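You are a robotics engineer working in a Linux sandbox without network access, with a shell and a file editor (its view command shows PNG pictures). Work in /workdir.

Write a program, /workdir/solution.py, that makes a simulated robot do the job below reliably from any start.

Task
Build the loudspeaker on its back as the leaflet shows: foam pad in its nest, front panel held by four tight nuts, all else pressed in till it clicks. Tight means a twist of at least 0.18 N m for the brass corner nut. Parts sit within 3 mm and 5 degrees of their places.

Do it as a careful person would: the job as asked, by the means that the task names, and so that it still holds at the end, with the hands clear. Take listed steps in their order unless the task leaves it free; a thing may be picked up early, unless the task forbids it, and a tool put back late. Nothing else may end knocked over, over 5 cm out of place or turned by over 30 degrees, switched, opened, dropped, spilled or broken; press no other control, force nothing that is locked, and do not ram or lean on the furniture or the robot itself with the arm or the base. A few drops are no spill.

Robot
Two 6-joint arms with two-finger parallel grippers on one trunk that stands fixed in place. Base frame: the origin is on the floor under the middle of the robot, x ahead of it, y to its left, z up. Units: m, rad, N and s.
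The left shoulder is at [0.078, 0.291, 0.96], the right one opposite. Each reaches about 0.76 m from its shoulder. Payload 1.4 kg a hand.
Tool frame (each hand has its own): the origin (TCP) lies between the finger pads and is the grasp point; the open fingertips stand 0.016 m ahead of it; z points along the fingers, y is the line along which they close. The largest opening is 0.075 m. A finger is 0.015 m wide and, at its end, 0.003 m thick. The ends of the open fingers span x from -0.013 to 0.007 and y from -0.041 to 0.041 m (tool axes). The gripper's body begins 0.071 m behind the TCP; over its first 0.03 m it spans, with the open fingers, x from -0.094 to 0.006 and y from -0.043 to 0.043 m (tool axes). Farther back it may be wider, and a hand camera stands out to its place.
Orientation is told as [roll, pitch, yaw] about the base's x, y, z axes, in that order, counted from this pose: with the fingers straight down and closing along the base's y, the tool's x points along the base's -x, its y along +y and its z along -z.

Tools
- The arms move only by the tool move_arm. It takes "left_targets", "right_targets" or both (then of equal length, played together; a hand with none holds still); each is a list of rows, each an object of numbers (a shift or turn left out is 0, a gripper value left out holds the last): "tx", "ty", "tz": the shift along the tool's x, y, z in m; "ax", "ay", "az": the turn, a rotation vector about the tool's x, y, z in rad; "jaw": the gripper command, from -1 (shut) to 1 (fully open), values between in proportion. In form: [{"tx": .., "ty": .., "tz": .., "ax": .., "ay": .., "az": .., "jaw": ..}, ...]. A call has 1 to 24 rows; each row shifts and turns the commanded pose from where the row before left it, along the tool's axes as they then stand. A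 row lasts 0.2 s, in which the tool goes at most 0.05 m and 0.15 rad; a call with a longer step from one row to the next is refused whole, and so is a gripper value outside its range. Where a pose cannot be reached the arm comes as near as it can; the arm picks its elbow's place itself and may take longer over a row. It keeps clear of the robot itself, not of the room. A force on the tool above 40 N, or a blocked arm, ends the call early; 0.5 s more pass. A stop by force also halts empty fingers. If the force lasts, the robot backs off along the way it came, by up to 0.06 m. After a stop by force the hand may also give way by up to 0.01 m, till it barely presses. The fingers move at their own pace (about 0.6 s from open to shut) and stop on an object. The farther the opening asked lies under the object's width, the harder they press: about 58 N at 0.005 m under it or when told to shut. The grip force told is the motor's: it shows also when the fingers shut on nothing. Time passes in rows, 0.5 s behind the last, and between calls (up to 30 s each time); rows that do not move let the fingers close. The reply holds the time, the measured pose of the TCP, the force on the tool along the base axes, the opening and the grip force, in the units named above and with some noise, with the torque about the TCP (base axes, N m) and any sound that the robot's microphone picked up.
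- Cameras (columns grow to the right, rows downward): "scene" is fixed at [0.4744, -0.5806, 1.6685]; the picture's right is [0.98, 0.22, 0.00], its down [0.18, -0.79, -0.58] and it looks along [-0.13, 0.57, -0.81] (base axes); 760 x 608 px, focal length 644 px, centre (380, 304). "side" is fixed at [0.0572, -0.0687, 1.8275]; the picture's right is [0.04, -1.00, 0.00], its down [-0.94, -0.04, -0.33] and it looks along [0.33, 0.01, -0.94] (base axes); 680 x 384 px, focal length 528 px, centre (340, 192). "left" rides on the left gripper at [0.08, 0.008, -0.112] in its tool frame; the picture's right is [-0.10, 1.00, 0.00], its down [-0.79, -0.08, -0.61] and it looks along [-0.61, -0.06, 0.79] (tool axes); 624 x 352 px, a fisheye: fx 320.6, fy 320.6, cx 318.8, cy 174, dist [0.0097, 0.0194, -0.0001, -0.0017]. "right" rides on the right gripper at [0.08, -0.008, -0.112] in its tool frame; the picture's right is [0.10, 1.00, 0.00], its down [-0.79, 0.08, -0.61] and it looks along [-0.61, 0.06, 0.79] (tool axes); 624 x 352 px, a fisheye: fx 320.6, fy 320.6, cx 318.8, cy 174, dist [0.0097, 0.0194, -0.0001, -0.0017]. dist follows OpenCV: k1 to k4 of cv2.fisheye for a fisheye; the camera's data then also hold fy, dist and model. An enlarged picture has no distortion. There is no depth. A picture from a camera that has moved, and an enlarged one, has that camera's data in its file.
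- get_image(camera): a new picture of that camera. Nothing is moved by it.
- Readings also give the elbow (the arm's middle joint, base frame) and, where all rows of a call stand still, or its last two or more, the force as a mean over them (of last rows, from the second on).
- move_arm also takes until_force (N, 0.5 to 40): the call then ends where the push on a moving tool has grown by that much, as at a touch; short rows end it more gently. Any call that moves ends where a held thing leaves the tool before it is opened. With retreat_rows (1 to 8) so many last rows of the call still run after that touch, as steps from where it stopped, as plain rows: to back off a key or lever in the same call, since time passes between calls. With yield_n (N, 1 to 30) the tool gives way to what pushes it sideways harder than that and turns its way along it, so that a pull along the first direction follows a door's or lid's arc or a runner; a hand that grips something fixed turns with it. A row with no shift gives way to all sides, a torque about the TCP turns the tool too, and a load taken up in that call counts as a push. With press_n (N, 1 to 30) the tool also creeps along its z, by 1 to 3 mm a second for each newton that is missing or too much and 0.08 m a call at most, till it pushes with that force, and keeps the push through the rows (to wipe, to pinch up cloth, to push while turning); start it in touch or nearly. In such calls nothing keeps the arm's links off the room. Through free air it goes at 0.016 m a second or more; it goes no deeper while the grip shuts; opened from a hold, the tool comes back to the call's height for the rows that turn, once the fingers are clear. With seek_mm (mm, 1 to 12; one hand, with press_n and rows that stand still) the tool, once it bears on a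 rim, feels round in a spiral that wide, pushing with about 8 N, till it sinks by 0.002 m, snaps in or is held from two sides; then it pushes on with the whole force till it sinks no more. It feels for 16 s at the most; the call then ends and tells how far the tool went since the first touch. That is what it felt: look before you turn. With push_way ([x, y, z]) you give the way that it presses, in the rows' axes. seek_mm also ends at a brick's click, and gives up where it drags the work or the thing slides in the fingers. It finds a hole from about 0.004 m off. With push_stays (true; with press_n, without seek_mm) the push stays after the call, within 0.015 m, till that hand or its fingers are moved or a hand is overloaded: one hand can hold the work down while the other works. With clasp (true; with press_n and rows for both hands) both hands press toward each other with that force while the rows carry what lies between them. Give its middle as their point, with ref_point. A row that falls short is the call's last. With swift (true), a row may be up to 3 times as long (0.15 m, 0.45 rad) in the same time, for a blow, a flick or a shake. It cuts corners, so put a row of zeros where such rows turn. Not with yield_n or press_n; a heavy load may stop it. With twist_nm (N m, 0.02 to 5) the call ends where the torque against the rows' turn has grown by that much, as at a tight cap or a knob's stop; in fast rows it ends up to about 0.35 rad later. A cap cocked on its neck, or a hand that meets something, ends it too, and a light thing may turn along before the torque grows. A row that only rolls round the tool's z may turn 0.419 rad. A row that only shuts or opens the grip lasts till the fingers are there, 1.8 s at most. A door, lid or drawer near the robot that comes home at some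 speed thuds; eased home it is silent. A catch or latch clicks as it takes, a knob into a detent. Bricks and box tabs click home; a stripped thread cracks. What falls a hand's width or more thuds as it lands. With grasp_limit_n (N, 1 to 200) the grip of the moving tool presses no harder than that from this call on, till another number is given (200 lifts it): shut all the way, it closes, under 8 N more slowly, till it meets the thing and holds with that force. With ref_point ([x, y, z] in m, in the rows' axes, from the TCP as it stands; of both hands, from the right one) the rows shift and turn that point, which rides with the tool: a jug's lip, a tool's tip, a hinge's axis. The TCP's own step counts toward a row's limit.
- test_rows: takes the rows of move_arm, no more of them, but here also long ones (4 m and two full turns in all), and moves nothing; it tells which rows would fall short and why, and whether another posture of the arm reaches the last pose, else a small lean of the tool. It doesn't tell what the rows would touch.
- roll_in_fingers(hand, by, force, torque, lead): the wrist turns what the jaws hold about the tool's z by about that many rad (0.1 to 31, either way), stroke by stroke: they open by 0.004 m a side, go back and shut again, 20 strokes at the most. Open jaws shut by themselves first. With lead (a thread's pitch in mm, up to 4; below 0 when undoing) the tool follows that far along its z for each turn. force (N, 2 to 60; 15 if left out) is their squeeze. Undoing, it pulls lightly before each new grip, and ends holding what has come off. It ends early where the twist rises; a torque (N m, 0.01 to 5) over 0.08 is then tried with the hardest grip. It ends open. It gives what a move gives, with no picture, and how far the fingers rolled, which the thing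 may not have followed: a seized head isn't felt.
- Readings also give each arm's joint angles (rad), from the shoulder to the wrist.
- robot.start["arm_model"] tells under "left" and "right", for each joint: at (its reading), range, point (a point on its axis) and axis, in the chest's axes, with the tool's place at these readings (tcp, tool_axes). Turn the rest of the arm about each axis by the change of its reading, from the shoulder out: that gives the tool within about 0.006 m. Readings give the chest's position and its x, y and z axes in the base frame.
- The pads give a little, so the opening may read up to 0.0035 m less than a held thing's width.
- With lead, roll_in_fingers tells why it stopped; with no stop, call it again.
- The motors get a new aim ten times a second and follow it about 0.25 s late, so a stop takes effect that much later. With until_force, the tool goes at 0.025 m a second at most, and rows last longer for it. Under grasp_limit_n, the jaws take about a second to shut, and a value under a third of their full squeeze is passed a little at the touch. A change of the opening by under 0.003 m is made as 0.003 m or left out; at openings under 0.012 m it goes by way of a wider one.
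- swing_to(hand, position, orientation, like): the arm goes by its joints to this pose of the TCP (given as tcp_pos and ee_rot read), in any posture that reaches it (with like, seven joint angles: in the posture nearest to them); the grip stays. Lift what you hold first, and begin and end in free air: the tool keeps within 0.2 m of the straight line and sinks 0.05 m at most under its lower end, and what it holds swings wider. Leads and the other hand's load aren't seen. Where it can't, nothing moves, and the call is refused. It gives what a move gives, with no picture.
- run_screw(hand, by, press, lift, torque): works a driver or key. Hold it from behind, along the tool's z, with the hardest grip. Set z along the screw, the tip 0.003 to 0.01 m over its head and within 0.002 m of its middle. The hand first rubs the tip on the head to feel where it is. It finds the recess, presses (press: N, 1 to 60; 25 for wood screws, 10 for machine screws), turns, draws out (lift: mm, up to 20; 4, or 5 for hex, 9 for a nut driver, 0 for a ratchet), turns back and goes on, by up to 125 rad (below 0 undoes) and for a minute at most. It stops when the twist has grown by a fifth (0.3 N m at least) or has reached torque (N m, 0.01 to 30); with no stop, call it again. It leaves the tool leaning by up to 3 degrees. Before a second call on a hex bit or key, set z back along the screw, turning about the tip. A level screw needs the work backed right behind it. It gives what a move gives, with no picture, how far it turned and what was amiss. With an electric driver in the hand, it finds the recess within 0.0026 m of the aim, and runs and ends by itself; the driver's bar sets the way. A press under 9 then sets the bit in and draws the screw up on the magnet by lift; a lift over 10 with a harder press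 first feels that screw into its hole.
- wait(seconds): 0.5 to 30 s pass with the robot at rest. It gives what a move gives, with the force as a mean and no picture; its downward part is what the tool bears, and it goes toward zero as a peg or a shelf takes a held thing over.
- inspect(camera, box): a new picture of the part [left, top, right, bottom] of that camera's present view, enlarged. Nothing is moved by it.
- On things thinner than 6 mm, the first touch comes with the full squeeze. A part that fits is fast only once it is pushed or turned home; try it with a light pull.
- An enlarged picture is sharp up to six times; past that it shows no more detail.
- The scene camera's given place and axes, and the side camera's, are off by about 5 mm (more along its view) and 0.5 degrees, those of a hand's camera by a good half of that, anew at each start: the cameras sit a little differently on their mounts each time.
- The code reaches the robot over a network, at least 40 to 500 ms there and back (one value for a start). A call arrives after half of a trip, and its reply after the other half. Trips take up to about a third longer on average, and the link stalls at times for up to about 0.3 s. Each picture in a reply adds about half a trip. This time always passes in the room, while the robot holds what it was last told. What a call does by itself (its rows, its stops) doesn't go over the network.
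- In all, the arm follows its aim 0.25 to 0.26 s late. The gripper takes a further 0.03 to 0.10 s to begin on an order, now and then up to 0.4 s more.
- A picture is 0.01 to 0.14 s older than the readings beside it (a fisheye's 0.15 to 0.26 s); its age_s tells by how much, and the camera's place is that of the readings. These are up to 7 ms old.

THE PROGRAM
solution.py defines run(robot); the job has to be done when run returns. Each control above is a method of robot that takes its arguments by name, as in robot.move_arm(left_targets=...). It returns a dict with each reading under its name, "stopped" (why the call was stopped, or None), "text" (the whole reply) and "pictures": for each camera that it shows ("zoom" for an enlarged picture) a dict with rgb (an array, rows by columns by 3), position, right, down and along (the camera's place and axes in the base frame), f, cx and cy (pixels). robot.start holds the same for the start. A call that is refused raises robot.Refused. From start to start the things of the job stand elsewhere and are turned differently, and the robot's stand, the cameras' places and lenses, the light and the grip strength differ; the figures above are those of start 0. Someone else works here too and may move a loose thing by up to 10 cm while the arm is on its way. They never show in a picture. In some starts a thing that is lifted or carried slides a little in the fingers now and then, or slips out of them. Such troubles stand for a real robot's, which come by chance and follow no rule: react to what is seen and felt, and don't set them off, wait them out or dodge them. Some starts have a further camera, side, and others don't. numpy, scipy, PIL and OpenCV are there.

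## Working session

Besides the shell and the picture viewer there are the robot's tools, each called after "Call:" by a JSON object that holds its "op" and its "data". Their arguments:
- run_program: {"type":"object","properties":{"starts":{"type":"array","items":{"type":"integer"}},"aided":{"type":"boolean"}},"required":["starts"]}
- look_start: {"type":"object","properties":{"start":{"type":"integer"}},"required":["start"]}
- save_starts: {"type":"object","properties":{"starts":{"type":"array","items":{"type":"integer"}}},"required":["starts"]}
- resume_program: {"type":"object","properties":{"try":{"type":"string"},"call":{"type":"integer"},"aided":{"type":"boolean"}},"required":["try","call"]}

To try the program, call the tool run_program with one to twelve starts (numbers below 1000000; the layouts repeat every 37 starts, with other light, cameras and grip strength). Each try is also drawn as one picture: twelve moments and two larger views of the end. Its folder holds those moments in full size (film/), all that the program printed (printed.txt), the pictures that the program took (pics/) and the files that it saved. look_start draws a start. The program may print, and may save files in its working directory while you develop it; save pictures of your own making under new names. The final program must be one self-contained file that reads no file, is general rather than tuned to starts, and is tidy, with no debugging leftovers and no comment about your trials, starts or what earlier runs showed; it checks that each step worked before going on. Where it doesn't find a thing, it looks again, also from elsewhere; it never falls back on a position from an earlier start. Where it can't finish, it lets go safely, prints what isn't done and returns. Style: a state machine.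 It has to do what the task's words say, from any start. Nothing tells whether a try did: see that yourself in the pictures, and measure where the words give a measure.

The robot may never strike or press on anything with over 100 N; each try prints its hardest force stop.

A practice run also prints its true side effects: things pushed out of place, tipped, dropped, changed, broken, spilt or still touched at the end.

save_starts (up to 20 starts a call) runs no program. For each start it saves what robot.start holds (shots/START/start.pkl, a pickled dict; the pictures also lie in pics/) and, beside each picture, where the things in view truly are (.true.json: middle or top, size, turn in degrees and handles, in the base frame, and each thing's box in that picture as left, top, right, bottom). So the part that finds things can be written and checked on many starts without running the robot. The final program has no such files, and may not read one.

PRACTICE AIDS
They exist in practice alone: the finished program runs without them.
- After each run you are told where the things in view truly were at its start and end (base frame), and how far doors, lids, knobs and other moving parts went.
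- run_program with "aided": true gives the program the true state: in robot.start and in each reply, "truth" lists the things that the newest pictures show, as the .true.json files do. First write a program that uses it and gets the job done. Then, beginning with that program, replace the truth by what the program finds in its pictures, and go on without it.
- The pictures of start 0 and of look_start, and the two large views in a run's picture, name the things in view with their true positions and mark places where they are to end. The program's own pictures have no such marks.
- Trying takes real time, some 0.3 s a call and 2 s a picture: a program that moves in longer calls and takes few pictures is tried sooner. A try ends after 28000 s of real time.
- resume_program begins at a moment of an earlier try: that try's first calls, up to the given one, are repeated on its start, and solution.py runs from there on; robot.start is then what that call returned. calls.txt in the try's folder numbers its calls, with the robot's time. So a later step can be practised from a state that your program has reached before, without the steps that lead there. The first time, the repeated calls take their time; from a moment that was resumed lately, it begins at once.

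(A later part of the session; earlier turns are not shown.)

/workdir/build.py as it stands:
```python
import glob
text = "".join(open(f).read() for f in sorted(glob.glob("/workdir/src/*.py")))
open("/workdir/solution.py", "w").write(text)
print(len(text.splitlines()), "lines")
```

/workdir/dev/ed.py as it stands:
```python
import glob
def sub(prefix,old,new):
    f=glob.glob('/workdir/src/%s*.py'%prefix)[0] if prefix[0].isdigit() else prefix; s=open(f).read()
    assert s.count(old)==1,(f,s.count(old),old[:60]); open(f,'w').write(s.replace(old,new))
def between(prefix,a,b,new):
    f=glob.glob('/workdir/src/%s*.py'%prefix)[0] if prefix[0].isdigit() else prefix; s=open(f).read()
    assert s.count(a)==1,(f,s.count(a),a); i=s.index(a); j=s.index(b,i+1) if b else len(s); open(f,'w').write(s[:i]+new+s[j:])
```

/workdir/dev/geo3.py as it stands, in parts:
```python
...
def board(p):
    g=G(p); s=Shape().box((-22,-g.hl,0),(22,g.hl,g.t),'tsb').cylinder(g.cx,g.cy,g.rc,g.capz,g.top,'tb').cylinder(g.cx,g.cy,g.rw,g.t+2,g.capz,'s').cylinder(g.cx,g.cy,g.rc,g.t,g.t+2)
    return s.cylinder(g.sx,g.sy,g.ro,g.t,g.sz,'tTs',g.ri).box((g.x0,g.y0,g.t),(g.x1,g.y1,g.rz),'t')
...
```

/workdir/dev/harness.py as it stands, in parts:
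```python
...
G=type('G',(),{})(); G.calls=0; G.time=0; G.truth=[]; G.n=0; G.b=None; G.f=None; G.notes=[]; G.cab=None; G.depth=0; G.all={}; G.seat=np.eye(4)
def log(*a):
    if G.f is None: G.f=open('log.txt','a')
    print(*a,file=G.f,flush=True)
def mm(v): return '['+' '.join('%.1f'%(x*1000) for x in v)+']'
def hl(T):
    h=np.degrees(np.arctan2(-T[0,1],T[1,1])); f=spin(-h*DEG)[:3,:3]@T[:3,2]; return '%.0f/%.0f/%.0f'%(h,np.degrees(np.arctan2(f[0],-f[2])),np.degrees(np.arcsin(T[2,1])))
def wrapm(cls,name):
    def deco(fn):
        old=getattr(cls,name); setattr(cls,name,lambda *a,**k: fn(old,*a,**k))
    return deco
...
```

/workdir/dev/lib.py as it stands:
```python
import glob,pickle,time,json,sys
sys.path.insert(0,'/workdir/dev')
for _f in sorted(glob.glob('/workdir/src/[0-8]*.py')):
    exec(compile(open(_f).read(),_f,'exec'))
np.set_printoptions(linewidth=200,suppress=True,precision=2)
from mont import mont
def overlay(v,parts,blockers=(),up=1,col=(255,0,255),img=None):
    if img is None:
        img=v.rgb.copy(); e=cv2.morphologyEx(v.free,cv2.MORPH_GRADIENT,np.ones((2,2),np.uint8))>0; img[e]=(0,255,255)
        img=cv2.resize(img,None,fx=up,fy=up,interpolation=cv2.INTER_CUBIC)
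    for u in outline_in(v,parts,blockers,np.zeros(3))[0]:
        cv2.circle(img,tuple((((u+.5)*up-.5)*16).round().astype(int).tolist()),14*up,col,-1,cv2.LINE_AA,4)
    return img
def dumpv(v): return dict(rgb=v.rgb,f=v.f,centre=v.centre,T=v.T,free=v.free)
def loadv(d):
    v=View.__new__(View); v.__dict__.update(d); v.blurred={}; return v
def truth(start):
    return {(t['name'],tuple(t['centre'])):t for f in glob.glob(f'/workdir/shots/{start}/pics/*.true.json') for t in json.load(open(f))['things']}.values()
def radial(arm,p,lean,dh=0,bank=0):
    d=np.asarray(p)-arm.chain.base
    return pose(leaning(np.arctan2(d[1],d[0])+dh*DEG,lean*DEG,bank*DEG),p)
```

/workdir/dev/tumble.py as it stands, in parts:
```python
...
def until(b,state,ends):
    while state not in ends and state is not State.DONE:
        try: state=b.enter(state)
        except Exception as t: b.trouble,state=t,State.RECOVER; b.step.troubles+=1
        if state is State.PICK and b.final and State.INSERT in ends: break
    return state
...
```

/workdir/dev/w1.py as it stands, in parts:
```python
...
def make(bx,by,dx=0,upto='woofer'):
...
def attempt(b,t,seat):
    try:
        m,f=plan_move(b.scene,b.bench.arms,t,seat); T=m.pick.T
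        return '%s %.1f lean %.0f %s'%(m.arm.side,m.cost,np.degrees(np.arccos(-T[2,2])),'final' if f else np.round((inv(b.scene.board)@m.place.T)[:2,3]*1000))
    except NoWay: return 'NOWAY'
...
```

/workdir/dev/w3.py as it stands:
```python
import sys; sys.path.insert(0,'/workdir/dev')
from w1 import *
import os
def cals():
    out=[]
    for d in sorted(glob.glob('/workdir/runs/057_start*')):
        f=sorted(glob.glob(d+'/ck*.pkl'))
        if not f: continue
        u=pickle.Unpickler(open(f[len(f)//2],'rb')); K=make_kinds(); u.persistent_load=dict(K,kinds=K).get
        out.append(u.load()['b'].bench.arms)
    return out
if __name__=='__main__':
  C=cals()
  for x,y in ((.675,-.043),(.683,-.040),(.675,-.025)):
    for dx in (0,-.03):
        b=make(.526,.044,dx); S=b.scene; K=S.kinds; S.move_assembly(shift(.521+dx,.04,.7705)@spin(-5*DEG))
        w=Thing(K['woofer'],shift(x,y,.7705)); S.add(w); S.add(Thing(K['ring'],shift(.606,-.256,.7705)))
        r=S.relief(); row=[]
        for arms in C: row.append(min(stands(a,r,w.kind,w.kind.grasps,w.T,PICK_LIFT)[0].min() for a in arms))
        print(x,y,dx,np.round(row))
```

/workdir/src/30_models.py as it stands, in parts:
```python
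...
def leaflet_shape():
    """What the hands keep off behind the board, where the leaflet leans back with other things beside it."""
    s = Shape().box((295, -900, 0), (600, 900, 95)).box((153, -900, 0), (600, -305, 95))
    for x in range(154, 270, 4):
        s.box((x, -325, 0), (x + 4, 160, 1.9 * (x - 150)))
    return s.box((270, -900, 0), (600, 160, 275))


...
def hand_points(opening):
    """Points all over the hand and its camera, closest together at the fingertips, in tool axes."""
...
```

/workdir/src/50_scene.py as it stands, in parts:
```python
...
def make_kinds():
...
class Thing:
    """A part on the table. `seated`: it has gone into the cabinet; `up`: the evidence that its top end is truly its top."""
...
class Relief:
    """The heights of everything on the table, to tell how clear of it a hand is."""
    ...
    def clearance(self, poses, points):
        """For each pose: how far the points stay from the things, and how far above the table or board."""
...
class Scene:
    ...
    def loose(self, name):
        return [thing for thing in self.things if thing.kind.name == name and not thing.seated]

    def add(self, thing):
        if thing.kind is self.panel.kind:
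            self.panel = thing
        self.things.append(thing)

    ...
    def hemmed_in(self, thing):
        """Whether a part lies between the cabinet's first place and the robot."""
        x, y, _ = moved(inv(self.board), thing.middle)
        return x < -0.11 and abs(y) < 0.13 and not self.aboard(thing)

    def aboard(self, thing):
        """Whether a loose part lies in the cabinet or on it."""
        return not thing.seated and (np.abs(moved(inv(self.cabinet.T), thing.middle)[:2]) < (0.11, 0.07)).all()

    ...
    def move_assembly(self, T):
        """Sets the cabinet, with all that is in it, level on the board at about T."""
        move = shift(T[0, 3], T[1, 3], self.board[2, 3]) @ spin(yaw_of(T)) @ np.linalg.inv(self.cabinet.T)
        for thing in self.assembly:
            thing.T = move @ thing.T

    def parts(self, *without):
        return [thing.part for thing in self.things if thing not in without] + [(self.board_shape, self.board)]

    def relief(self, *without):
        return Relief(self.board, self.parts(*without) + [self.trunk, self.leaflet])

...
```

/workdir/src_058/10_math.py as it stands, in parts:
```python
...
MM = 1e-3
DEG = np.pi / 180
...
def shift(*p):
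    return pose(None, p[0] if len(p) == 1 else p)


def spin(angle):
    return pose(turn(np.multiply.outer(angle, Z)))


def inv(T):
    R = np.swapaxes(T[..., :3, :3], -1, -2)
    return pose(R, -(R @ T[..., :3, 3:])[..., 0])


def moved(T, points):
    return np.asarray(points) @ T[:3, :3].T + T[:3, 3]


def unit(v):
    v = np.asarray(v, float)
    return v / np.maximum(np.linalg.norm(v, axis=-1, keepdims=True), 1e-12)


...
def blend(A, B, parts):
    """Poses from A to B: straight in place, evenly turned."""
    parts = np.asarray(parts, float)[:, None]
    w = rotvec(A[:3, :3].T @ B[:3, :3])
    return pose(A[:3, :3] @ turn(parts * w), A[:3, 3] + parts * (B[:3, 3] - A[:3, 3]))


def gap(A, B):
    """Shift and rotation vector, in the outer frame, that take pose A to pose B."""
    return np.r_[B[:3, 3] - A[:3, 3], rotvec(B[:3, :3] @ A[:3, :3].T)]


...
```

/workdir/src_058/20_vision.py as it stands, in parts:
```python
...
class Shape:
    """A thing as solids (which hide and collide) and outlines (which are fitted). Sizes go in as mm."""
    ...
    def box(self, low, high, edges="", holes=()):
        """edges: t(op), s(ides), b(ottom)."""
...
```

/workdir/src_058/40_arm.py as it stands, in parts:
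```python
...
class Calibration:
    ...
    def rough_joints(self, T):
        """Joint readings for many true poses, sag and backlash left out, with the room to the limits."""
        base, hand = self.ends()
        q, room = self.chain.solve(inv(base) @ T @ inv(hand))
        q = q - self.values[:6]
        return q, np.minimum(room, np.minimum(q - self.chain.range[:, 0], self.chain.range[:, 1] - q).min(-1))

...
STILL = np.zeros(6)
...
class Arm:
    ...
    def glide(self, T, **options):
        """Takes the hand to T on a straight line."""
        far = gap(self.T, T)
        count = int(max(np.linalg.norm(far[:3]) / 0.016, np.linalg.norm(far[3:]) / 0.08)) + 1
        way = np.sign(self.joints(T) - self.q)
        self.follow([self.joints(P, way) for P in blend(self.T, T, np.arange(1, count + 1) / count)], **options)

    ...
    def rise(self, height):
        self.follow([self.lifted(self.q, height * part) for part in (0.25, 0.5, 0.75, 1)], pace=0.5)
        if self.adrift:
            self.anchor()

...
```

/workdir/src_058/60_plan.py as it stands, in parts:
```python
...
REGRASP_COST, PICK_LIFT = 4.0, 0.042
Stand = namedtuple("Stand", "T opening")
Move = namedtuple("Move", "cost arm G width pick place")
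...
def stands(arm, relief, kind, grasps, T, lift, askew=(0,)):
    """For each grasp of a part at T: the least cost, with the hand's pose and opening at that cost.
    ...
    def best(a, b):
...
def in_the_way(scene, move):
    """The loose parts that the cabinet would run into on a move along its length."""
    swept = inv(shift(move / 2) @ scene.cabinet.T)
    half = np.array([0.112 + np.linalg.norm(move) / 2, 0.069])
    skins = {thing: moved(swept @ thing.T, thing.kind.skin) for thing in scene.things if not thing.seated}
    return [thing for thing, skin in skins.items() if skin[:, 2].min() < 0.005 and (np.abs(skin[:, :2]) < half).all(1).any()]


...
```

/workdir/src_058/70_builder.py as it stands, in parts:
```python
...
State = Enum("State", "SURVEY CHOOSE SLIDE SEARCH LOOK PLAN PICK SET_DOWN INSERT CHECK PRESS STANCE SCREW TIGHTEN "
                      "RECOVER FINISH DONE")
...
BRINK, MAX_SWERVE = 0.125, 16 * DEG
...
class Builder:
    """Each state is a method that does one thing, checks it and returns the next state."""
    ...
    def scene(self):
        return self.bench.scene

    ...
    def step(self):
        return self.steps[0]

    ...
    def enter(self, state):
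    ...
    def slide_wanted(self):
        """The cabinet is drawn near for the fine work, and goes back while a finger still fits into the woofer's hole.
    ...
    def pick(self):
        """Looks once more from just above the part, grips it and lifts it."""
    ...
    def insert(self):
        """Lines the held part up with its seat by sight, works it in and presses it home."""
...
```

View /workdir/view/m.png

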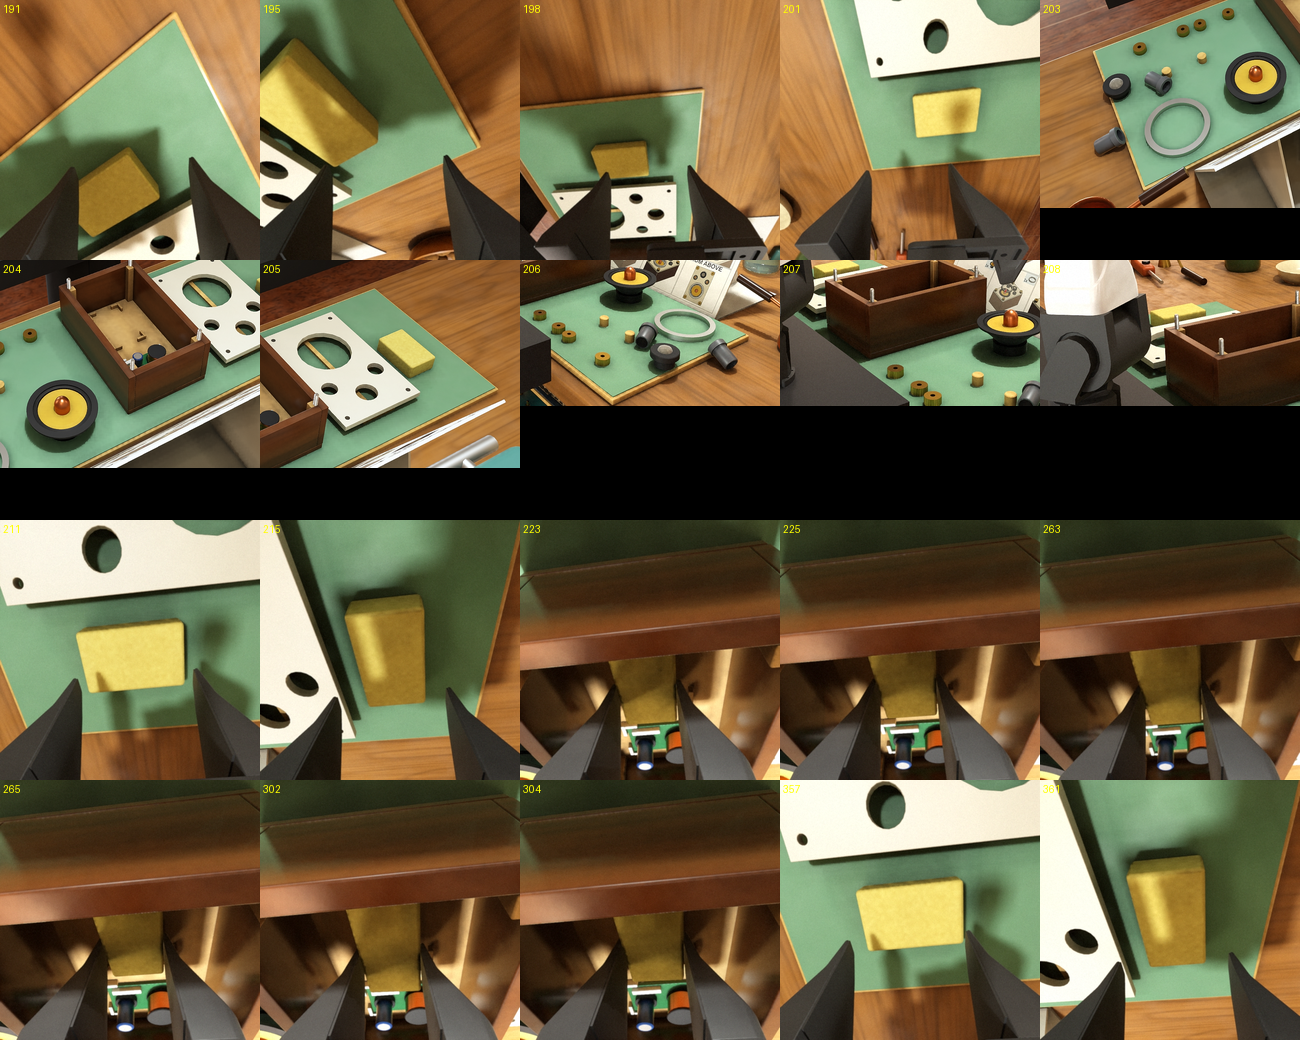

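```bash
cd /workdir; export OMP_NUM_THREADS=1; python3 - <<'E'
import sys; sys.path.insert(0,'dev')
from ed import sub, between
between('30','def leaflet_shape():','def trunk_shape','''def leaflet_shape(step=15):
    """What the hands keep off behind the board: stairs that cover the leaning leaflet, and the things beside it."""
    s = Shape().box((295, -900, 0), (600, 900, 95)).box((153, -900, 0), (600, -305, 95))
    for x in range(153, 270, step):
        s.box((x, -325, 0), (x + step, 160, 1.9 * (x + step - 150)))
    return s.box((270, -900, 0), (600, 160, 275))


''')
between('50','    def hemmed_in(self, thing):','    def aboard','''    def hemmed_in(self, thing):
        """1 if a part lies between the cabinet's first place and the robot, -1 if between it and the leaflet, else 0."""
        x, y, _ = moved(inv(self.board), thing.middle)
        return -np.sign(x) * (abs(x) > 0.11 and abs(y) < 0.13 and not self.aboard(thing))

    def at_brink(self, thing):
        """Whether a part lies at the table's front edge."""
        return (thing.middle - self.board[:3, 3])[0] < -0.125 and not self.aboard(thing)

''')
sub('50','''    def relief(self, *without):
        return Relief(self.board, self.parts(*without) + [self.trunk, self.leaflet])
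''','''    def relief(self, *without, snug=False):
        return Relief(self.board, self.parts(*without) + [self.trunk, (leaflet_shape(2), self.board) if snug else self.leaflet])
''')
sub('60','''    kind, relief, crowded = thing.kind, scene.relief(thing), scene.relief()
''','''    kind, relief, crowded = thing.kind, scene.relief(thing), scene.relief(snug=thing.failures > 0)
''')
sub('60','''        grasps, tilts, seat, crowded = kind.righting, [*kind.tumbles, *nearly_upright], None, scene.relief(thing)
''','''        grasps, tilts, seat = kind.righting, [*kind.tumbles, *nearly_upright], None
        crowded = scene.relief(thing, snug=thing.failures > 0)
''')
sub('70','BRINK, MAX_SWERVE = 0.125, 16 * DEG','MAX_SWERVE = 16 * DEG')
sub('70','(thing.middle - self.scene.board[:3, 3])[0] < -BRINK:','self.scene.at_brink(thing):')
sub('70','''        if any(thing.failures and scene.hemmed_in(thing) for thing in scene.loose(self.step.name)):
            goal, least = moved(scene.board, 0.03 * X), 0.012
''','''        for way in (scene.hemmed_in(thing) for thing in scene.loose(self.step.name) if thing.failures):
            if way and way * along @ (goal - scene.board[:3, 3]) < 0.03:
                goal, least = moved(scene.board, 0.03 * way * X), 0.012
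''')
sub('70','It gives way to a part that cannot be taken from before it.','It gives way to a part that cannot be taken from before or behind it.')
sub('70','''kind.weight
        arm.rise(PICK_LIFT)
''','''kind.weight
        bench.lift(arm)
''')
sub('65','''        points = hand_points(max(arm.opening, opening or 0))
        if arm.held:
            points = np.vstack([points, moved(arm.H, arm.held.kind.skin)])
''','''        points = arm.bulk(max(arm.opening, opening or 0))
''')
sub('65','''    def park(self, *arms):
''','''    def lift(self, arm):
        """Lifts the held part; one at the table's edge goes up aslant, toward the board's middle, if there is room."""
        T = shift(0.025 * X + PICK_LIFT * Z) @ arm.T
        if self.scene.at_brink(arm.held) and arm.calibration.rough_joints(T)[1] > 0.04:
            poses = blend(arm.T, T, np.linspace(0.15, 1, 9))
            if self.scene.relief(arm.held).clearance(poses, arm.bulk(arm.opening)).min() > 0.004:
                return arm.glide(T, pace=0.5)
        return arm.rise(PICK_LIFT)

    def park(self, *arms):
''')
sub('40','''    def joints(self, T, way=STILL):
''','''    def bulk(self, opening):
        """Points all over the hand and what it holds, in tool axes."""
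        return np.vstack([hand_points(opening)] + ([moved(self.H, self.held.kind.skin)] if self.held else []))

    def joints(self, T, way=STILL):
''')
E
grep -n -A8 "^def blend" src/10_math.py; python3 build.py; cd dev; python3 names.py | grep -v "unused local"; cd ..
sed -i 's/r=S.relief(); row/r=S.relief(snug=True); row/' dev/w3.py; python3 dev/w3.py; python3 dev/w1.py | head -2
python3 - <<'E'
import sys; sys.path.insert(0,'dev')
from w1 import *
b=make(.526,.044); S=b.scene
new=S.relief()
s = Shape().box((295, -900, 0), (600, 900, 95)).box((153, -900, 0), (600, -305, 95))
for x in range(153, 260, 15): s.box((x, -325, 0), (600, 160, 1.9 * (x - 135)))
s.box((270, -900, 0), (600, 160, 275))
for yaw in (0,.02):
    B=S.board@spin(yaw)
    print('same as before:',(Relief(B,[(s,B)]).layers[0]!=Relief(B,[(leaflet_shape(),B)]).layers[0]).sum())
w=Thing(S.kinds['woofer'],shift(.675,-.043,.7705)); S.add(w)
print(b.slide_wanted()); w.failures=1; print(b.slide_wanted()); w.T=shift(.39,0,.7705); print(b.slide_wanted(),S.at_brink(w)); w.T=shift(.6,-.2,.7705); print(b.slide_wanted())
E
cat dev/tumble.py | head -60
```

```text
123:def blend(A, B, parts):
124-    """Poses from A to B: straight in place, evenly turned."""
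125-    parts = np.asarray(parts, float)[:, None]
126-    w = rotvec(A[:3, :3].T @ B[:3, :3])
127-    return pose(A[:3, :3] @ turn(parts * w), A[:3, 3] + parts * (B[:3, 3] - A[:3, 3]))
128-
129-
130-def gap(A, B):
131-    """Shift and rotation vector, in the outer frame, that take pose A to pose B."""
2666 lines
unused: ['run']
unused methods: ['survey', 'choose', 'slide', 'search', 'plan', 'check', 'stance', 'screw', 'tighten', 'recover', 'finish']
long lines: []
0.675 -0.043 0 [5. 6. 6. 5. 5. 6. 5. 6. 6. 6. 5. 6.]
0.675 -0.043 -0.03 [4. 5. 5. 4. 5. 5. 4. 6. 5. 5. 4. 5.]
0.683 -0.04 0 [inf inf inf inf inf inf inf inf inf inf inf inf]
0.683 -0.04 -0.03 [5. 8. 8. 4. 5. 8. 5. 9. 9. 8. 5. 8.]
0.675 -0.025 0 [ 6. inf inf  6.  7.  7.  6. inf inf inf  6. inf]
0.675 -0.025 -0.03 [5. 6. 6. 5. 6. 6. 6. 7. 6. 6. 6. 6.]
0 0 0 NOWAY 0.3s
0 0 4 right 7.4 lean 55 [ -88. -174.] 0.3s
same as before: 0
same as before: 348
[0. 0. 0.]
[-0.03 -0.   -0.  ]
[0.03 0.   0.  ] True
[0. 0. 0.]
"""dev: lay parts in tumbled poses, then let the state machine right them."""
import harness
from harness import *
def lay(b,thing,tilt,drop):
    S,arms,kind=b.scene,b.bench.arms,thing.kind; g=kind.righting; rel,cr=S.relief(thing),S.relief()
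    start=[stands(a,cr,kind,g,thing.T,PICK_LIFT) for a in arms]; best=None
    places=restings(S,rel,kind,free_spots(S,cr,arms,kind)[:7],[np.array([*tilt,0])*DEG])
    for T in [T for T in places if T[2,2]<.99]:
        for a,here in zip(arms,start):
            if not np.isfinite(here[0].min()): continue
            there=stands(a,rel,kind,g,shift(0,0,drop)@T,PICK_LIFT); c=here[0]+there[0]+g.cost; i=c.argmin()
            if best is None or c[i]<best.cost: best=Move(c[i],a,g.G[i],g.width[i],Stand(here[1][i],here[2][i]),Stand(there[1][i],there[2][i]))
    if best is None or not np.isfinite(best.cost): log('LAY none',kind.name,tilt); return False
    log('LAY',kind.name,tilt,'%.1f'%best.cost,hl(best.pick.T),hl(best.place.T))
    b.move,b.final=best,False
    s=b.enter(State.PICK)
    if s is not State.SET_DOWN: return False
    b.enter(s); return True
def until(b,state,ends):
    while state not in ends and state is not State.DONE:
        try: state=b.enter(state)
        except Exception as t: b.trouble,state=t,State.RECOVER; b.step.troubles+=1
        if state is State.PICK and b.final and State.INSERT in ends: break
    return state
def main(robot,jobs,then=(),limit=14):
    G.stop=lambda b,s:G.time>3000; G.limit=limit; G.t0=time.time()
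    b=G.b=Builder(robot); G.cab=[t for t in robot.start['truth'] if 'cabinet' in t['name']][0]; G.cab0=G.cab['centre']; G.colour=[0]
    until(b,State.SURVEY,[State.CHOOSE]); steps=list(b.steps); slide=Builder.slide_wanted; Builder.slide_wanted=lambda s:np.zeros(3); b.rescues=9
    out=[]
    for name,tilts in jobs:
        b.steps=[Step(*[s for s in LEAFLET if s[0]==name][0])]
        state=until(b,State.CHOOSE,[State.PLAN]); thing=b.thing
        for *tilt,drop in tilts:
            for k in range(2):
                if state is State.DONE: break
                try: ok=lay(b,b.thing,tilt,drop); state=State.LOOK
                except Exception as t:
                    if not isinstance(t,Trouble): raise
                    b.trouble,state,ok=t,State.RECOVER,False
                state=until(b,state,[State.PLAN])
                if ok: break
            out.append('%s%s=%.0f/%s'%(name[:3],tilt,np.degrees(tilt_of(b.thing.T)),true_of(b.thing).split()[-1]))
        if state is not State.DONE: state=until(b,state,[State.INSERT])
        out.append('->%s;'%true_of(b.thing).split()[-1])
        if state is State.DONE: break
        if name=='nut':
            for other in b.scene.loose('nut'): other.failures=float(other is not b.thing)
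    print(*out); Builder.slide_wanted=slide
    if then and state is not State.DONE:
        b.steps=[steps[i] for i in then]; b.run(State.CHOOSE)
    print('left:',[s.name for s in b.steps],'t %.0f cpu %.0f'%(G.time,time.process_time()),*G.notes[:12])
```

```bash
cd /workdir; cat > dev/w5.py <<'E'
"""dev: stand the woofer by the leaflet, or lift parts at the brink."""
import harness
from harness import *
from tumble import until
@wrapm(Bench,'lift')
def _(old,self,arm):
    T=arm.T; brink=self.scene.at_brink(arm.held); old(self,arm); log('   lift',arm.held.kind.name,brink,mm(gap(T,arm.T)))
def lay(b,thing,x,y):
    S,arms,kind=b.scene,b.bench.arms,thing.kind; g=kind.grasps; rel,cr=S.relief(thing,snug=True),S.relief(); best=None
    T=S.board@shift(x*MM,y*MM,0)
    for a in arms:
        here,there=stands(a,cr,kind,g,thing.T,PICK_LIFT),stands(a,rel,kind,g,T,PICK_LIFT); c=here[0]+there[0]+g.cost; i=c.argmin()
        if best is None or c[i]<best.cost: best=Move(c[i],a,g.G[i],g.width[i],Stand(here[1][i],here[2][i]),Stand(there[1][i],there[2][i]))
    log('LAY %.1f'%best.cost,hl(best.pick.T),hl(best.place.T))
    if not np.isfinite(best.cost): return False
    b.move,b.final=best,False
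    s=b.enter(State.PICK)
    if s is not State.SET_DOWN: return False
    b.enter(s); return True
def main(robot):
    n=int(os.getcwd().split('start')[-1]) if 'start' in os.getcwd() else 0
    spot={197:(142,-88),194:(127,-130)}.get(n)
    if not spot: return harness.main(robot,limit=30,stop=lambda b,s:G.time>480 or b.step.name=='foam')
    G.stop=lambda b,s:G.time>680; G.limit=20; G.t0=time.time()
    b=G.b=Builder(robot); G.cab=[t for t in robot.start['truth'] if 'cabinet' in t['name']][0]; G.cab0=G.cab['centre']; G.colour=[0]
    until(b,State.SURVEY,[State.CHOOSE]); b.rescues=9
    b.steps=[b.steps[3],b.steps[11]]; slide=Builder.slide_wanted; Builder.slide_wanted=lambda s:np.zeros(3)
    while b.step.name=='panel': until(b,b.enter(State.CHOOSE),[State.CHOOSE])
    state=until(b,State.CHOOSE,[State.PLAN]); T0=b.thing.T
    for k in range(2):
        try: ok=lay(b,b.thing,*spot); state=State.LOOK
        except Trouble as t: b.trouble,state,ok=t,State.RECOVER,False
        if ok: b.thing.T=T0; break
        state=until(b,state,[State.PLAN])
    Builder.slide_wanted=slide; b.run(State.CHOOSE)
    print('left:',[s.name for s in b.steps],'t %.0f'%G.time,*G.notes[:12])
E
cat > solution.py <<'E'
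import sys,os; sys.path.insert(0,'/workdir/dev')
import w5
def run(robot):
    w5.main(robot)
E
cd dev; python3 -c "import w5"; head -2 ../runs/057_start32/index.txt
```

```text
0.000 /workdir/runs/057_start32/ck0000.pkl
96.400 /workdir/runs/057_start32/ck0054.pkl
```

Call:
{"op": "run_program", "data": {"starts": [197,194,196,202,199], "aided": true}}

```text
start 197: the program ran to its end; ended at 564 s after 312 calls; force stops 0; side effects: none; picture: runs/059_start197/film.png
truly, at the start (base frame, m): yellow foam pad middle [0.601, 0.369, 0.784], turned -90.0 degrees; cream front panel middle [0.526, 0.222, 0.789], turned -90.0 degrees; green crossover board middle [0.444, 0.422, 0.785], turned 114.0 degrees; blue capacitor middle [0.496, 0.413, 0.779], turned -19.0 degrees; brass corner nut middle [0.421, -0.086, 0.776], turned -90.0 degrees; brass corner nut middle [0.421, -0.144, 0.776], turned -90.0 degrees; brass corner nut middle [0.421, -0.202, 0.776], turned -90.0 degrees; brass corner nut middle [0.394, -0.251, 0.776], turned -7.0 degrees; woofer middle [0.606, -0.116, 0.803], turned -90.0 degrees; silver trim ring middle [0.606, -0.256, 0.775], turned -90.0 degrees; tweeter middle [0.469, -0.065, 0.786], turned -67.0 degrees; grey port tube middle [0.499, -0.271, 0.785], turned -3.0 degrees; grey port tube middle [0.484, -0.371, 0.773], turned -172.0 degrees; speaker cabinet middle [0.526, 0.044, 0.823], turned -90.0 degrees; speaker work board middle [0.526, 0.044, 0.773], turned -90.0 degrees
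truly, at the end (base frame, m): yellow foam pad middle [0.601, 0.369, 0.784], turned -90.0 degrees; cream front panel middle [0.525, 0.045, 0.86], turned -90.0 degrees; green crossover board middle [0.444, 0.422, 0.785], turned 114.0 degrees; blue capacitor middle [0.495, 0.411, 0.779], turned -100.0 degrees; brass corner nut middle [0.421, -0.086, 0.776], turned -90.0 degrees; brass corner nut middle [0.421, -0.144, 0.776], turned -90.0 degrees; brass corner nut middle [0.421, -0.202, 0.776], turned -90.0 degrees; brass corner nut middle [0.394, -0.251, 0.776], turned -7.0 degrees; woofer middle [0.683, -0.04, 0.803], turned -68.0 degrees; silver trim ring middle [0.606, -0.256, 0.775], turned -90.0 degrees; tweeter middle [0.469, -0.065, 0.786], turned -67.0 degrees; grey port tube middle [0.498, -0.276, 0.784], turned -82.0 degrees; grey port tube middle [0.484, -0.371, 0.773], turned -172.0 degrees
truly, parts that move: lighter trigger slides from 0 (shut) to 3 (open) mm: -0 at the start, -0 to -0 on the way, -0 at the end
left: ['woofer'] t 564 woofer:search woofer:search woofer:noway woofer:noway woofer:noway woofer:noway woofer:noway woofer:noway woofer:search woofer:search woofer:search woofer:noway

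start 194: the program ran to its end; ended at 351 s after 194 calls; force stops 0; side effects: none; picture: runs/059_start194/film.png
truly, at the start (base frame, m): yellow foam pad middle [0.551, 0.369, 0.784], turned -90.0 degrees; cream front panel middle [0.476, 0.222, 0.789], turned -90.0 degrees; green crossover board middle [0.328, 0.405, 0.785], turned -125.0 degrees; blue capacitor middle [0.425, 0.412, 0.779], turned -42.0 degrees; brass corner nut middle [0.371, -0.086, 0.776], turned -90.0 degrees; brass corner nut middle [0.371, -0.144, 0.776], turned -90.0 degrees; brass corner nut middle [0.371, -0.202, 0.776], turned -90.0 degrees; brass corner nut middle [0.371, -0.26, 0.776], turned -90.0 degrees; woofer middle [0.556, -0.116, 0.803], turned -90.0 degrees; silver trim ring middle [0.556, -0.256, 0.775], turned -90.0 degrees; tweeter middle [0.366, -0.305, 0.786], turned 125.0 degrees; grey port tube middle [0.404, -0.144, 0.785], turned -117.0 degrees; grey port tube middle [0.58, -0.324, 0.785], turned -3.0 degrees; speaker cabinet middle [0.476, 0.044, 0.823], turned -90.0 degrees; speaker work board middle [0.476, 0.044, 0.773], turned -90.0 degrees
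truly, at the end (base frame, m): yellow foam pad middle [0.551, 0.369, 0.784], turned -90.0 degrees; cream front panel middle [0.475, 0.044, 0.86], turned -90.0 degrees; green crossover board middle [0.328, 0.405, 0.785], turned -125.0 degrees; blue capacitor middle [0.424, 0.41, 0.779], turned -125.0 degrees; brass corner nut middle [0.371, -0.086, 0.776], turned -90.0 degrees; brass corner nut middle [0.371, -0.144, 0.776], turned -90.0 degrees; brass corner nut middle [0.371, -0.202, 0.776], turned -90.0 degrees; brass corner nut middle [0.371, -0.26, 0.776], turned -90.0 degrees; woofer middle [0.439, 0.044, 0.856], turned -43.0 degrees; silver trim ring middle [0.556, -0.256, 0.775], turned -90.0 degrees; tweeter middle [0.366, -0.305, 0.786], turned 125.0 degrees; grey port tube middle [0.4, -0.141, 0.784], turned 164.0 degrees; grey port tube middle [0.579, -0.329, 0.784], turned -82.0 degrees
truly, parts that move: lighter trigger slides from 0 (shut) to 3 (open) mm: -0 at the start, -0 to -0 on the way, -0 at the end
left: [] t 350 woofer:search woofer:search

start 196: the program ran to its end; ended at 506 s after 286 calls; force stops 0; side effects: none; picture: runs/059_start196/film.png
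truly, at the start (base frame, m): yellow foam pad middle [0.601, 0.369, 0.784], turned -90.0 degrees; cream front panel middle [0.526, 0.222, 0.789], turned -90.0 degrees; green crossover board middle [0.379, 0.425, 0.785], turned 92.0 degrees; blue capacitor middle [0.376, 0.145, 0.779], turned -79.0 degrees; brass corner nut middle [0.421, -0.086, 0.776], turned -90.0 degrees; brass corner nut middle [0.421, -0.144, 0.776], turned -90.0 degrees; brass corner nut middle [0.421, -0.202, 0.776], turned -90.0 degrees; brass corner nut middle [0.421, -0.26, 0.776], turned -90.0 degrees; woofer middle [0.606, -0.116, 0.803], turned -90.0 degrees; silver trim ring middle [0.606, -0.256, 0.775], turned -90.0 degrees; tweeter middle [0.471, -0.071, 0.786], turned -70.0 degrees; grey port tube middle [0.383, -0.32, 0.784], turned -162.0 degrees; grey port tube middle [0.449, -0.164, 0.784], turned -156.0 degrees; speaker cabinet middle [0.526, 0.044, 0.823], turned -90.0 degrees; speaker work board middle [0.526, 0.044, 0.773], turned -90.0 degrees
truly, at the end (base frame, m): yellow foam pad middle [0.6, 0.369, 0.784], turned -90.0 degrees; cream front panel middle [0.525, 0.222, 0.789], turned -90.0 degrees; green crossover board middle [0.498, 0.044, 0.795], turned -89.0 degrees; blue capacitor middle [0.438, 0.352, 0.787], turned 132.0 degrees; brass corner nut middle [0.421, -0.086, 0.776], turned -90.0 degrees; brass corner nut middle [0.421, -0.144, 0.776], turned -90.0 degrees; brass corner nut middle [0.421, -0.202, 0.776], turned -90.0 degrees; brass corner nut middle [0.421, -0.26, 0.776], turned -90.0 degrees; woofer middle [0.606, -0.116, 0.803], turned -90.0 degrees; silver trim ring middle [0.606, -0.256, 0.775], turned -90.0 degrees; tweeter middle [0.471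, -0.071, 0.786], turned -70.0 degrees; grey port tube middle [0.421, -0.376, 0.773], turned -137.0 degrees; grey port tube middle [0.448, -0.164, 0.784], turned -158.0 degrees
truly, parts that move: brown carton front bottom flap turns from 90 (shut) to 0 (open) degrees: 0 at the start, 0 to 0 on the way, 0 at the end; lighter trigger slides from 0 (shut) to 3 (open) mm: -0 at the start, -0 to -0 on the way, -0 at the end; music box lid turns from 0 (shut) to 100 (open) degrees: -0 at the start, -0 to -0 on the way, -0 at the end
left: ['capacitor', 'foam', 'panel', 'nut', 'nut', 'nut', 'nut', 'tube', 'tube', 'tweeter', 'woofer', 'ring'] t 506 cpu 149 mem 233 crossover:SET_DOWN:Stopped crossover:search crossover:INSERT:Stopped crossover:PICK:Stopped crossover:search

start 202: the program ran to its end; ended at 370 s after 204 calls; force stops 0; side effects: none; picture: runs/059_start202/film.png
truly, at the start (base frame, m): yellow foam pad middle [0.551, 0.319, 0.784], turned -90.0 degrees; cream front panel middle [0.476, 0.172, 0.789], turned -90.0 degrees; green crossover board middle [0.441, 0.367, 0.785], turned 74.0 degrees; blue capacitor middle [0.336, 0.238, 0.779], turned -38.0 degrees; brass corner nut middle [0.371, -0.136, 0.776], turned -90.0 degrees; brass corner nut middle [0.371, -0.194, 0.776], turned -90.0 degrees; brass corner nut middle [0.365, -0.234, 0.776], turned 81.0 degrees; brass corner nut middle [0.371, -0.31, 0.776], turned -90.0 degrees; woofer middle [0.556, -0.166, 0.803], turned -90.0 degrees; silver trim ring middle [0.556, -0.306, 0.775], turned -90.0 degrees; tweeter middle [0.413, -0.129, 0.786], turned -53.0 degrees; grey port tube middle [0.339, -0.346, 0.785], turned -137.0 degrees; grey port tube middle [0.434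, -0.321, 0.785], turned 41.0 degrees; speaker cabinet middle [0.476, -0.006, 0.823], turned -90.0 degrees; speaker work board middle [0.476, -0.006, 0.773], turned -90.0 degrees; loudspeaker leaflet middle [0.728, -0.1, 0.893], turned -90.0 degrees
truly, at the end (base frame, m): yellow foam pad middle [0.55, 0.319, 0.784], turned -90.0 degrees; cream front panel middle [0.476, 0.172, 0.789], turned -90.0 degrees; green crossover board middle [0.468, -0.006, 0.795], turned -90.0 degrees; blue capacitor middle [0.468, -0.025, 0.801], turned 73.0 degrees; brass corner nut middle [0.371, -0.136, 0.776], turned -90.0 degrees; brass corner nut middle [0.371, -0.194, 0.776], turned -90.0 degrees; brass corner nut middle [0.365, -0.234, 0.776], turned 81.0 degrees; brass corner nut middle [0.371, -0.31, 0.776], turned -90.0 degrees; woofer middle [0.556, -0.166, 0.803], turned -90.0 degrees; silver trim ring middle [0.556, -0.306, 0.775], turned -90.0 degrees; tweeter middle [0.413, -0.129, 0.786], turned -53.0 degrees; grey port tube middle [0.426, -0.447, 0.779], turned -147.0 degrees; grey port tube middle [0.437, -0.325, 0.784], turned -38.0 degrees
truly, parts that move: lighter trigger slides from 0 (shut) to 3 (open) mm: -0 at the start, -0 to -0 on the way, -0 at the end; music box lid turns from 0 (shut) to 100 (open) degrees: -0 at the start, -0 to -0 on the way, -0 at the end
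left: ['foam', 'panel', 'nut', 'nut', 'nut', 'nut', 'tube', 'tube', 'tweeter', 'woofer', 'ring'] t 370 cpu 127 mem 216

start 199: the program ran to its end; ended at 308 s after 174 calls; force stops 0; side effects: none; picture: runs/059_start199/film.png
truly, at the start (base frame, m): yellow foam pad middle [0.427, 0.399, 0.784], turned 29.0 degrees; cream front panel middle [0.376, 0.222, 0.789], turned -90.0 degrees; green crossover board middle [0.233, 0.423, 0.787], turned -98.0 degrees; blue capacitor middle [0.232, 0.245, 0.779], turned -52.0 degrees; brass corner nut middle [0.271, -0.086, 0.776], turned -90.0 degrees; brass corner nut middle [0.238, -0.132, 0.776], turned -42.0 degrees; brass corner nut middle [0.238, -0.183, 0.776], turned -104.0 degrees; brass corner nut middle [0.271, -0.26, 0.776], turned -90.0 degrees; woofer middle [0.456, -0.116, 0.803], turned -90.0 degrees; silver trim ring middle [0.456, -0.256, 0.775], turned -90.0 degrees; tweeter middle [0.275, -0.357, 0.775], turned 105.0 degrees; grey port tube middle [0.368, -0.396, 0.773], turned 92.0 degrees; grey port tube middle [0.337, -0.145, 0.784], turned -90.0 degrees; speaker cabinet middle [0.376, 0.044, 0.823], turned -90.0 degrees; speaker work board middle [0.376, 0.044, 0.773], turned -90.0 degrees; loudspeaker leaflet middle [0.628, -0.05, 0.893], turned -90.0 degrees
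truly, at the end (base frame, m): yellow foam pad middle [0.427, 0.399, 0.784], turned 29.0 degrees; cream front panel middle [0.376, 0.222, 0.789], turned -90.0 degrees; green crossover board middle [0.428, 0.044, 0.795], turned -90.0 degrees; blue capacitor middle [0.428, 0.025, 0.801], turned 59.0 degrees; brass corner nut middle [0.271, -0.086, 0.776], turned -90.0 degrees; brass corner nut middle [0.238, -0.132, 0.776], turned -42.0 degrees; brass corner nut middle [0.238, -0.183, 0.776], turned -104.0 degrees; brass corner nut middle [0.271, -0.26, 0.776], turned -90.0 degrees; woofer middle [0.456, -0.116, 0.803], turned -90.0 degrees; silver trim ring middle [0.456, -0.256, 0.775], turned -90.0 degrees; tweeter middle [0.275, -0.357, 0.775], turned 105.0 degrees; grey port tube middle [0.368, -0.396, 0.773], turned 92.0 degrees; grey port tube middle [0.337, -0.145, 0.784], turned -90.0 degrees; lighter trigger middle [0.516, 0.705, 0.788], slid to -0.0 (shut 0.0, open 0.003); coffee pot middle [0.57, -0.363, 0.805], turned 90.0 degrees; candle lighter middle [0.513, 0.691, 0.772], turned -100.0 degrees
truly, parts that move: lighter trigger slides from 0 (shut) to 3 (open) mm: -0 at the start, -0 to -0 on the way, -0 at the end
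left: ['foam', 'panel', 'nut', 'nut', 'nut', 'nut', 'tube', 'tube', 'tweeter', 'woofer', 'ring'] t 308 cpu 131 mem 260
```

```bash
cd /workdir; grep -h "   lift\|TROUBLE" runs/059_start{196,202,199}/log.txt | cut -c1-120; sed -n '/^LAY/,$p' runs/059_start197/log.txt | cut -c1-170 | head -120
```

```text
   lift tube True [24.9 -1.3 42.5 -4.1 9.4 -0.2]
   TROUBLE Stopped('stopped in row 1 (right hand): the held thing left the tool; the commanded pose is now the measured 
   lift crossover True [26.6 0.7 43.5 5.4 -1.8 11.6]
   TROUBLE Stopped('stopped in row 5 (left hand): the held thing left the tool; the commanded pose is now the measured o
   TROUBLE Stopped('stopped in row 7 (left hand): the held thing left the tool; the commanded pose is now the measured o
   lift crossover False [-1.8 -1.6 37.5 -4.9 9.2 -3.9]
   lift capacitor True [25.2 1.0 41.8 0.5 -3.3 -3.2]
   lift capacitor False [0.8 0.1 39.9 -1.3 4.1 0.1]
   lift capacitor False [-1.8 -0.2 40.4 -0.3 1.8 2.0]
   lift tube True [23.4 3.2 39.8 0.4 3.5 3.7]
   lift crossover False [0.5 0.6 38.5 -3.1 5.7 2.0]
   lift capacitor True [3.0 0.1 46.5 0.0 -25.2 1.3]
   lift capacitor False [2.2 -0.8 41.7 -3.0 -10.0 -3.4]
   lift crossover True [24.0 0.1 41.1 0.7 2.9 2.8]
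   lift capacitor True [25.2 -0.2 44.2 -0.7 -5.3 1.9]
   lift capacitor False [-0.5 -1.1 40.9 -3.4 0.8 -0.4]
   lift capacitor False [0.4 1.2 42.3 1.3 -5.9 0.4]
LAY 7.4 30/50/0 45/50/0
PICK woofer c107 t203 u129 r529
   see woofer r 30/50/0 0.73 moved [-3.6 1.0 -1.7] 0.6deg tilt 0 err [0.7 -2.4 1.3] y-87 t0 #12
   trim 31/50/2 [-0.6 -4.5 -2.3] -> [0.6 -0.3 1.5] 3 calls
   trim 31/50/2 [0.6 -0.3 1.5] -> [0.6 -0.3 1.5] 0 calls
   jaw 0 -> 21.1
   see woofer r 30/50/1 0.57 moved [0.5 -0.0 1.4] 0.6deg tilt 0 err [-1.9 0.6 0.9] y-87 t0 #13
   lift woofer False [3.4 0.9 40.9 5.2 -9.3 0.8]
SET_DOWN woofer c119 t224 u130 r556
   held 0.71 [0.8 0.4 -1.5 -6.6 56.5 10.3] w 21.1 err [-0.5 0.6 4.3] y-72 t2 #14
   lower [162.6 -75.0 -65.6]
   lower [163.5 -75.1 -71.2]
   jaw 33 -> 32.8
LOOK woofer c130 t250 u130 r638
   see woofer r -90/-10/0 0.00 moved [0.0 0.0 0.0] 0.0deg tilt 0 err [125.1 43.7 -0.4] y-68 t1 #15
   see woofer r 15/25/-0 0.05 moved [0.0 0.0 0.0] 0.0deg tilt 0 err [125.1 43.7 -0.4] y-68 t1 #16
SEARCH woofer c138 t267 u132 r657
   search woofer 8 0.36[157.4 -84.4 31.8] 0.15[148.3 -21.1 41.0]
   stock cpu 7
LOOK woofer c152 t284 u140 r687
   see woofer r 30/43/0 0.79 moved [-1.7 2.4 -1.2] 0.8deg tilt 1 err [1.4 -1.8 2.0] y-68 t1 #17
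PLAN woofer c154 t298 u141 r697
   plan failed no way to take the woofer to its place
LOOK woofer c154 t298 u141 r698
   see woofer r 30/43/0 0.79 moved [2.1 0.2 -0.2] 0.4deg tilt 1 err [-0.7 -2.0 0.1] y-68 t1 #18
PLAN woofer c156 t300 u141 r701
   plan failed no way to take the woofer to its place
LOOK woofer c156 t300 u142 r701
   see woofer r 30/44/0 0.79 moved [-0.0 -0.1 -0.1] 0.0deg tilt 1 err [-0.7 -1.9 0.2] y-68 t1 #19
PLAN woofer c158 t303 u142 r705
   plan failed no way to take the woofer to its place
LOOK woofer c158 t303 u143 r705
   see woofer r 30/44/0 0.80 moved [-0.7 0.1 -0.2] 0.1deg tilt 1 err [0.0 -2.0 0.3] y-68 t1 #20
PLAN woofer c160 t305 u143 r708
   plan failed no way to take the woofer to its place
LOOK woofer c160 t305 u143 r709
   see woofer r 30/44/-0 0.79 moved [0.7 -0.2 0.1] 0.1deg tilt 1 err [-0.7 -1.8 -0.1] y-68 t1 #21
PLAN woofer c162 t308 u144 r712
   plan failed no way to take the woofer to its place
LOOK woofer c162 t308 u144 r712
   see woofer r 30/44/0 0.80 moved [-1.2 0.1 -1.1] 0.2deg tilt 1 err [0.5 -1.9 1.0] y-68 t1 #22
PLAN woofer c164 t310 u145 r716
   plan failed no way to take the woofer to its place
LOOK woofer c164 t310 u145 r716
SEARCH woofer c164 t310 u145 r716
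   search woofer 24 0.28[156.1 -82.9 31.0]
   stock cpu 11
SEARCH woofer c211 t380 u158 r811
   search woofer 24 0.29[156.7 -83.4 31.8]
   stock cpu 10
SEARCH woofer c259 t460 u170 r907
   search woofer 24 0.31[157.1 -83.8 32.2] 0.15[148.2 -20.9 41.1]
   stock cpu 11
LOOK woofer c305 t535 u183 r1002
   see woofer r 31/43/0 0.80 moved [-0.6 2.1 -0.5] 0.4deg tilt 1 err [0.6 -2.1 0.8] y-68 t1 #23
PLAN woofer c307 t553 u183 r1016
   plan failed no way to take the woofer to its place
LOOK woofer c307 t553 u183 r1016
   see woofer r 30/43/0 0.79 moved [1.0 -0.4 -0.4] 0.1deg tilt 1 err [-0.4 -1.6 0.4] y-68 t1 #24
PLAN woofer c309 t556 u184 r1020
   plan failed no way to take the woofer to its place
LOOK woofer c309 t556 u184 r1020
   see woofer r 30/43/0 0.79 moved [-1.7 -0.1 -1.2] 0.2deg tilt 1 err [1.2 -1.5 1.2] y-68 t1 #25
PLAN woofer c311 t558 u185 r1023
   plan failed no way to take the woofer to its place
Not done: woofer (no way to take the woofer to its place)
```

```bash
cd /workdir; export OMP_NUM_THREADS=1; cat > dev/w6.py <<'E'
import sys; sys.path.insert(0,'/workdir/dev')
from w1 import *
def load(p):
    u=pickle.Unpickler(open(p,'rb')); K=make_kinds(); u.persistent_load=dict(K,kinds=K).get; return u.load()['b']
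for ck in ('0154','0158'):
    b=load('/workdir/runs/059_start197/ck%s.pkl'%ck); S=b.scene; w=b.thing; T0=S.cabinet.T
    print(ck,w.failures,b.slide_wanted(),[t.kind.name for t in in_the_way(S,b.slide_wanted())],moved(inv(S.board),w.middle)*1000)
    for dx in (0,-.03,-.045):
        S.move_assembly(shift(dx,0,0)@T0); row=[]
        for f in (1,2,4): w.failures=f; row.append(attempt(b,w,b.seat))
        print(dx,row)
E
python3 dev/w6.py; grep -n "plan\|LAY\|snap\|SLIDE" runs/059_start194/log.txt | cut -c1-150
```

```text
0154 1 [-0.03  0.   -0.  ] ['woofer'] [155.71 -82.01  32.6 ]
0 ['NOWAY', 'NOWAY', 'NOWAY']
-0.03 ['right 8.0 lean 49 final', 'right 7.3 lean 49 final', 'right 6.7 lean 49 final']
-0.045 ['right 7.3 lean 49 final', 'right 6.9 lean 49 final', 'right 6.5 lean 49 final']
0158 3 [-0.03  0.   -0.  ] ['woofer'] [157.84 -81.82  32.45]
0 ['NOWAY', 'NOWAY', 'NOWAY']
-0.03 ['right 7.8 lean 49 final', 'right 7.2 lean 49 final', 'right 6.7 lean 49 final']
-0.045 ['right 7.8 lean 54 final', 'right 7.2 lean 49 final', 'right 6.6 lean 49 final']
36:   plan panel left 2.7 final -0/10/0 -0/10/0 G [-38.0 56.5 10.7] open [49.0 49.0]
68:LAY 4.3 30/35/-0 30/35/0
90:   plan woofer right 4.7 final 0/35/-0 45/35/0 G [-5.2 0.0 65.0] open [44.0 44.0]
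111:      ! 188 heard: snap
```

```bash
cd /workdir; export OMP_NUM_THREADS=1; python3 - <<'E'
import sys; sys.path.insert(0,'dev')
from ed import sub, between
sub('60','''    """The loose parts that the cabinet would run into on a move along its length."""
    swept = inv(shift(move / 2) @ scene.cabinet.T)
    half = np.array([0.112 + np.linalg.norm(move) / 2, 0.069])
''','''    """The loose parts that the cabinet's leading half would run into on a move along its length."""
    half = np.array([(0.112 + np.linalg.norm(move)) / 2, 0.069])
    swept = inv(shift(half[0] * unit(move)) @ scene.cabinet.T)
''')
E
python3 dev/w6.py | head -2; python3 build.py; cp solution.py solution_060.py.txt
cat > solution.py <<'E'
import sys,os; sys.path.insert(0,'/workdir/dev')
import w5, harness
def run(robot):
    harness.main(robot,limit=10,resume='059_start197',stop=lambda b,s:harness.G.time>460)
E
```

```text
0154 1 [-0.03  0.   -0.  ] [] [155.71 -82.01  32.6 ]
0 ['NOWAY', 'NOWAY', 'NOWAY']
2666 lines
```

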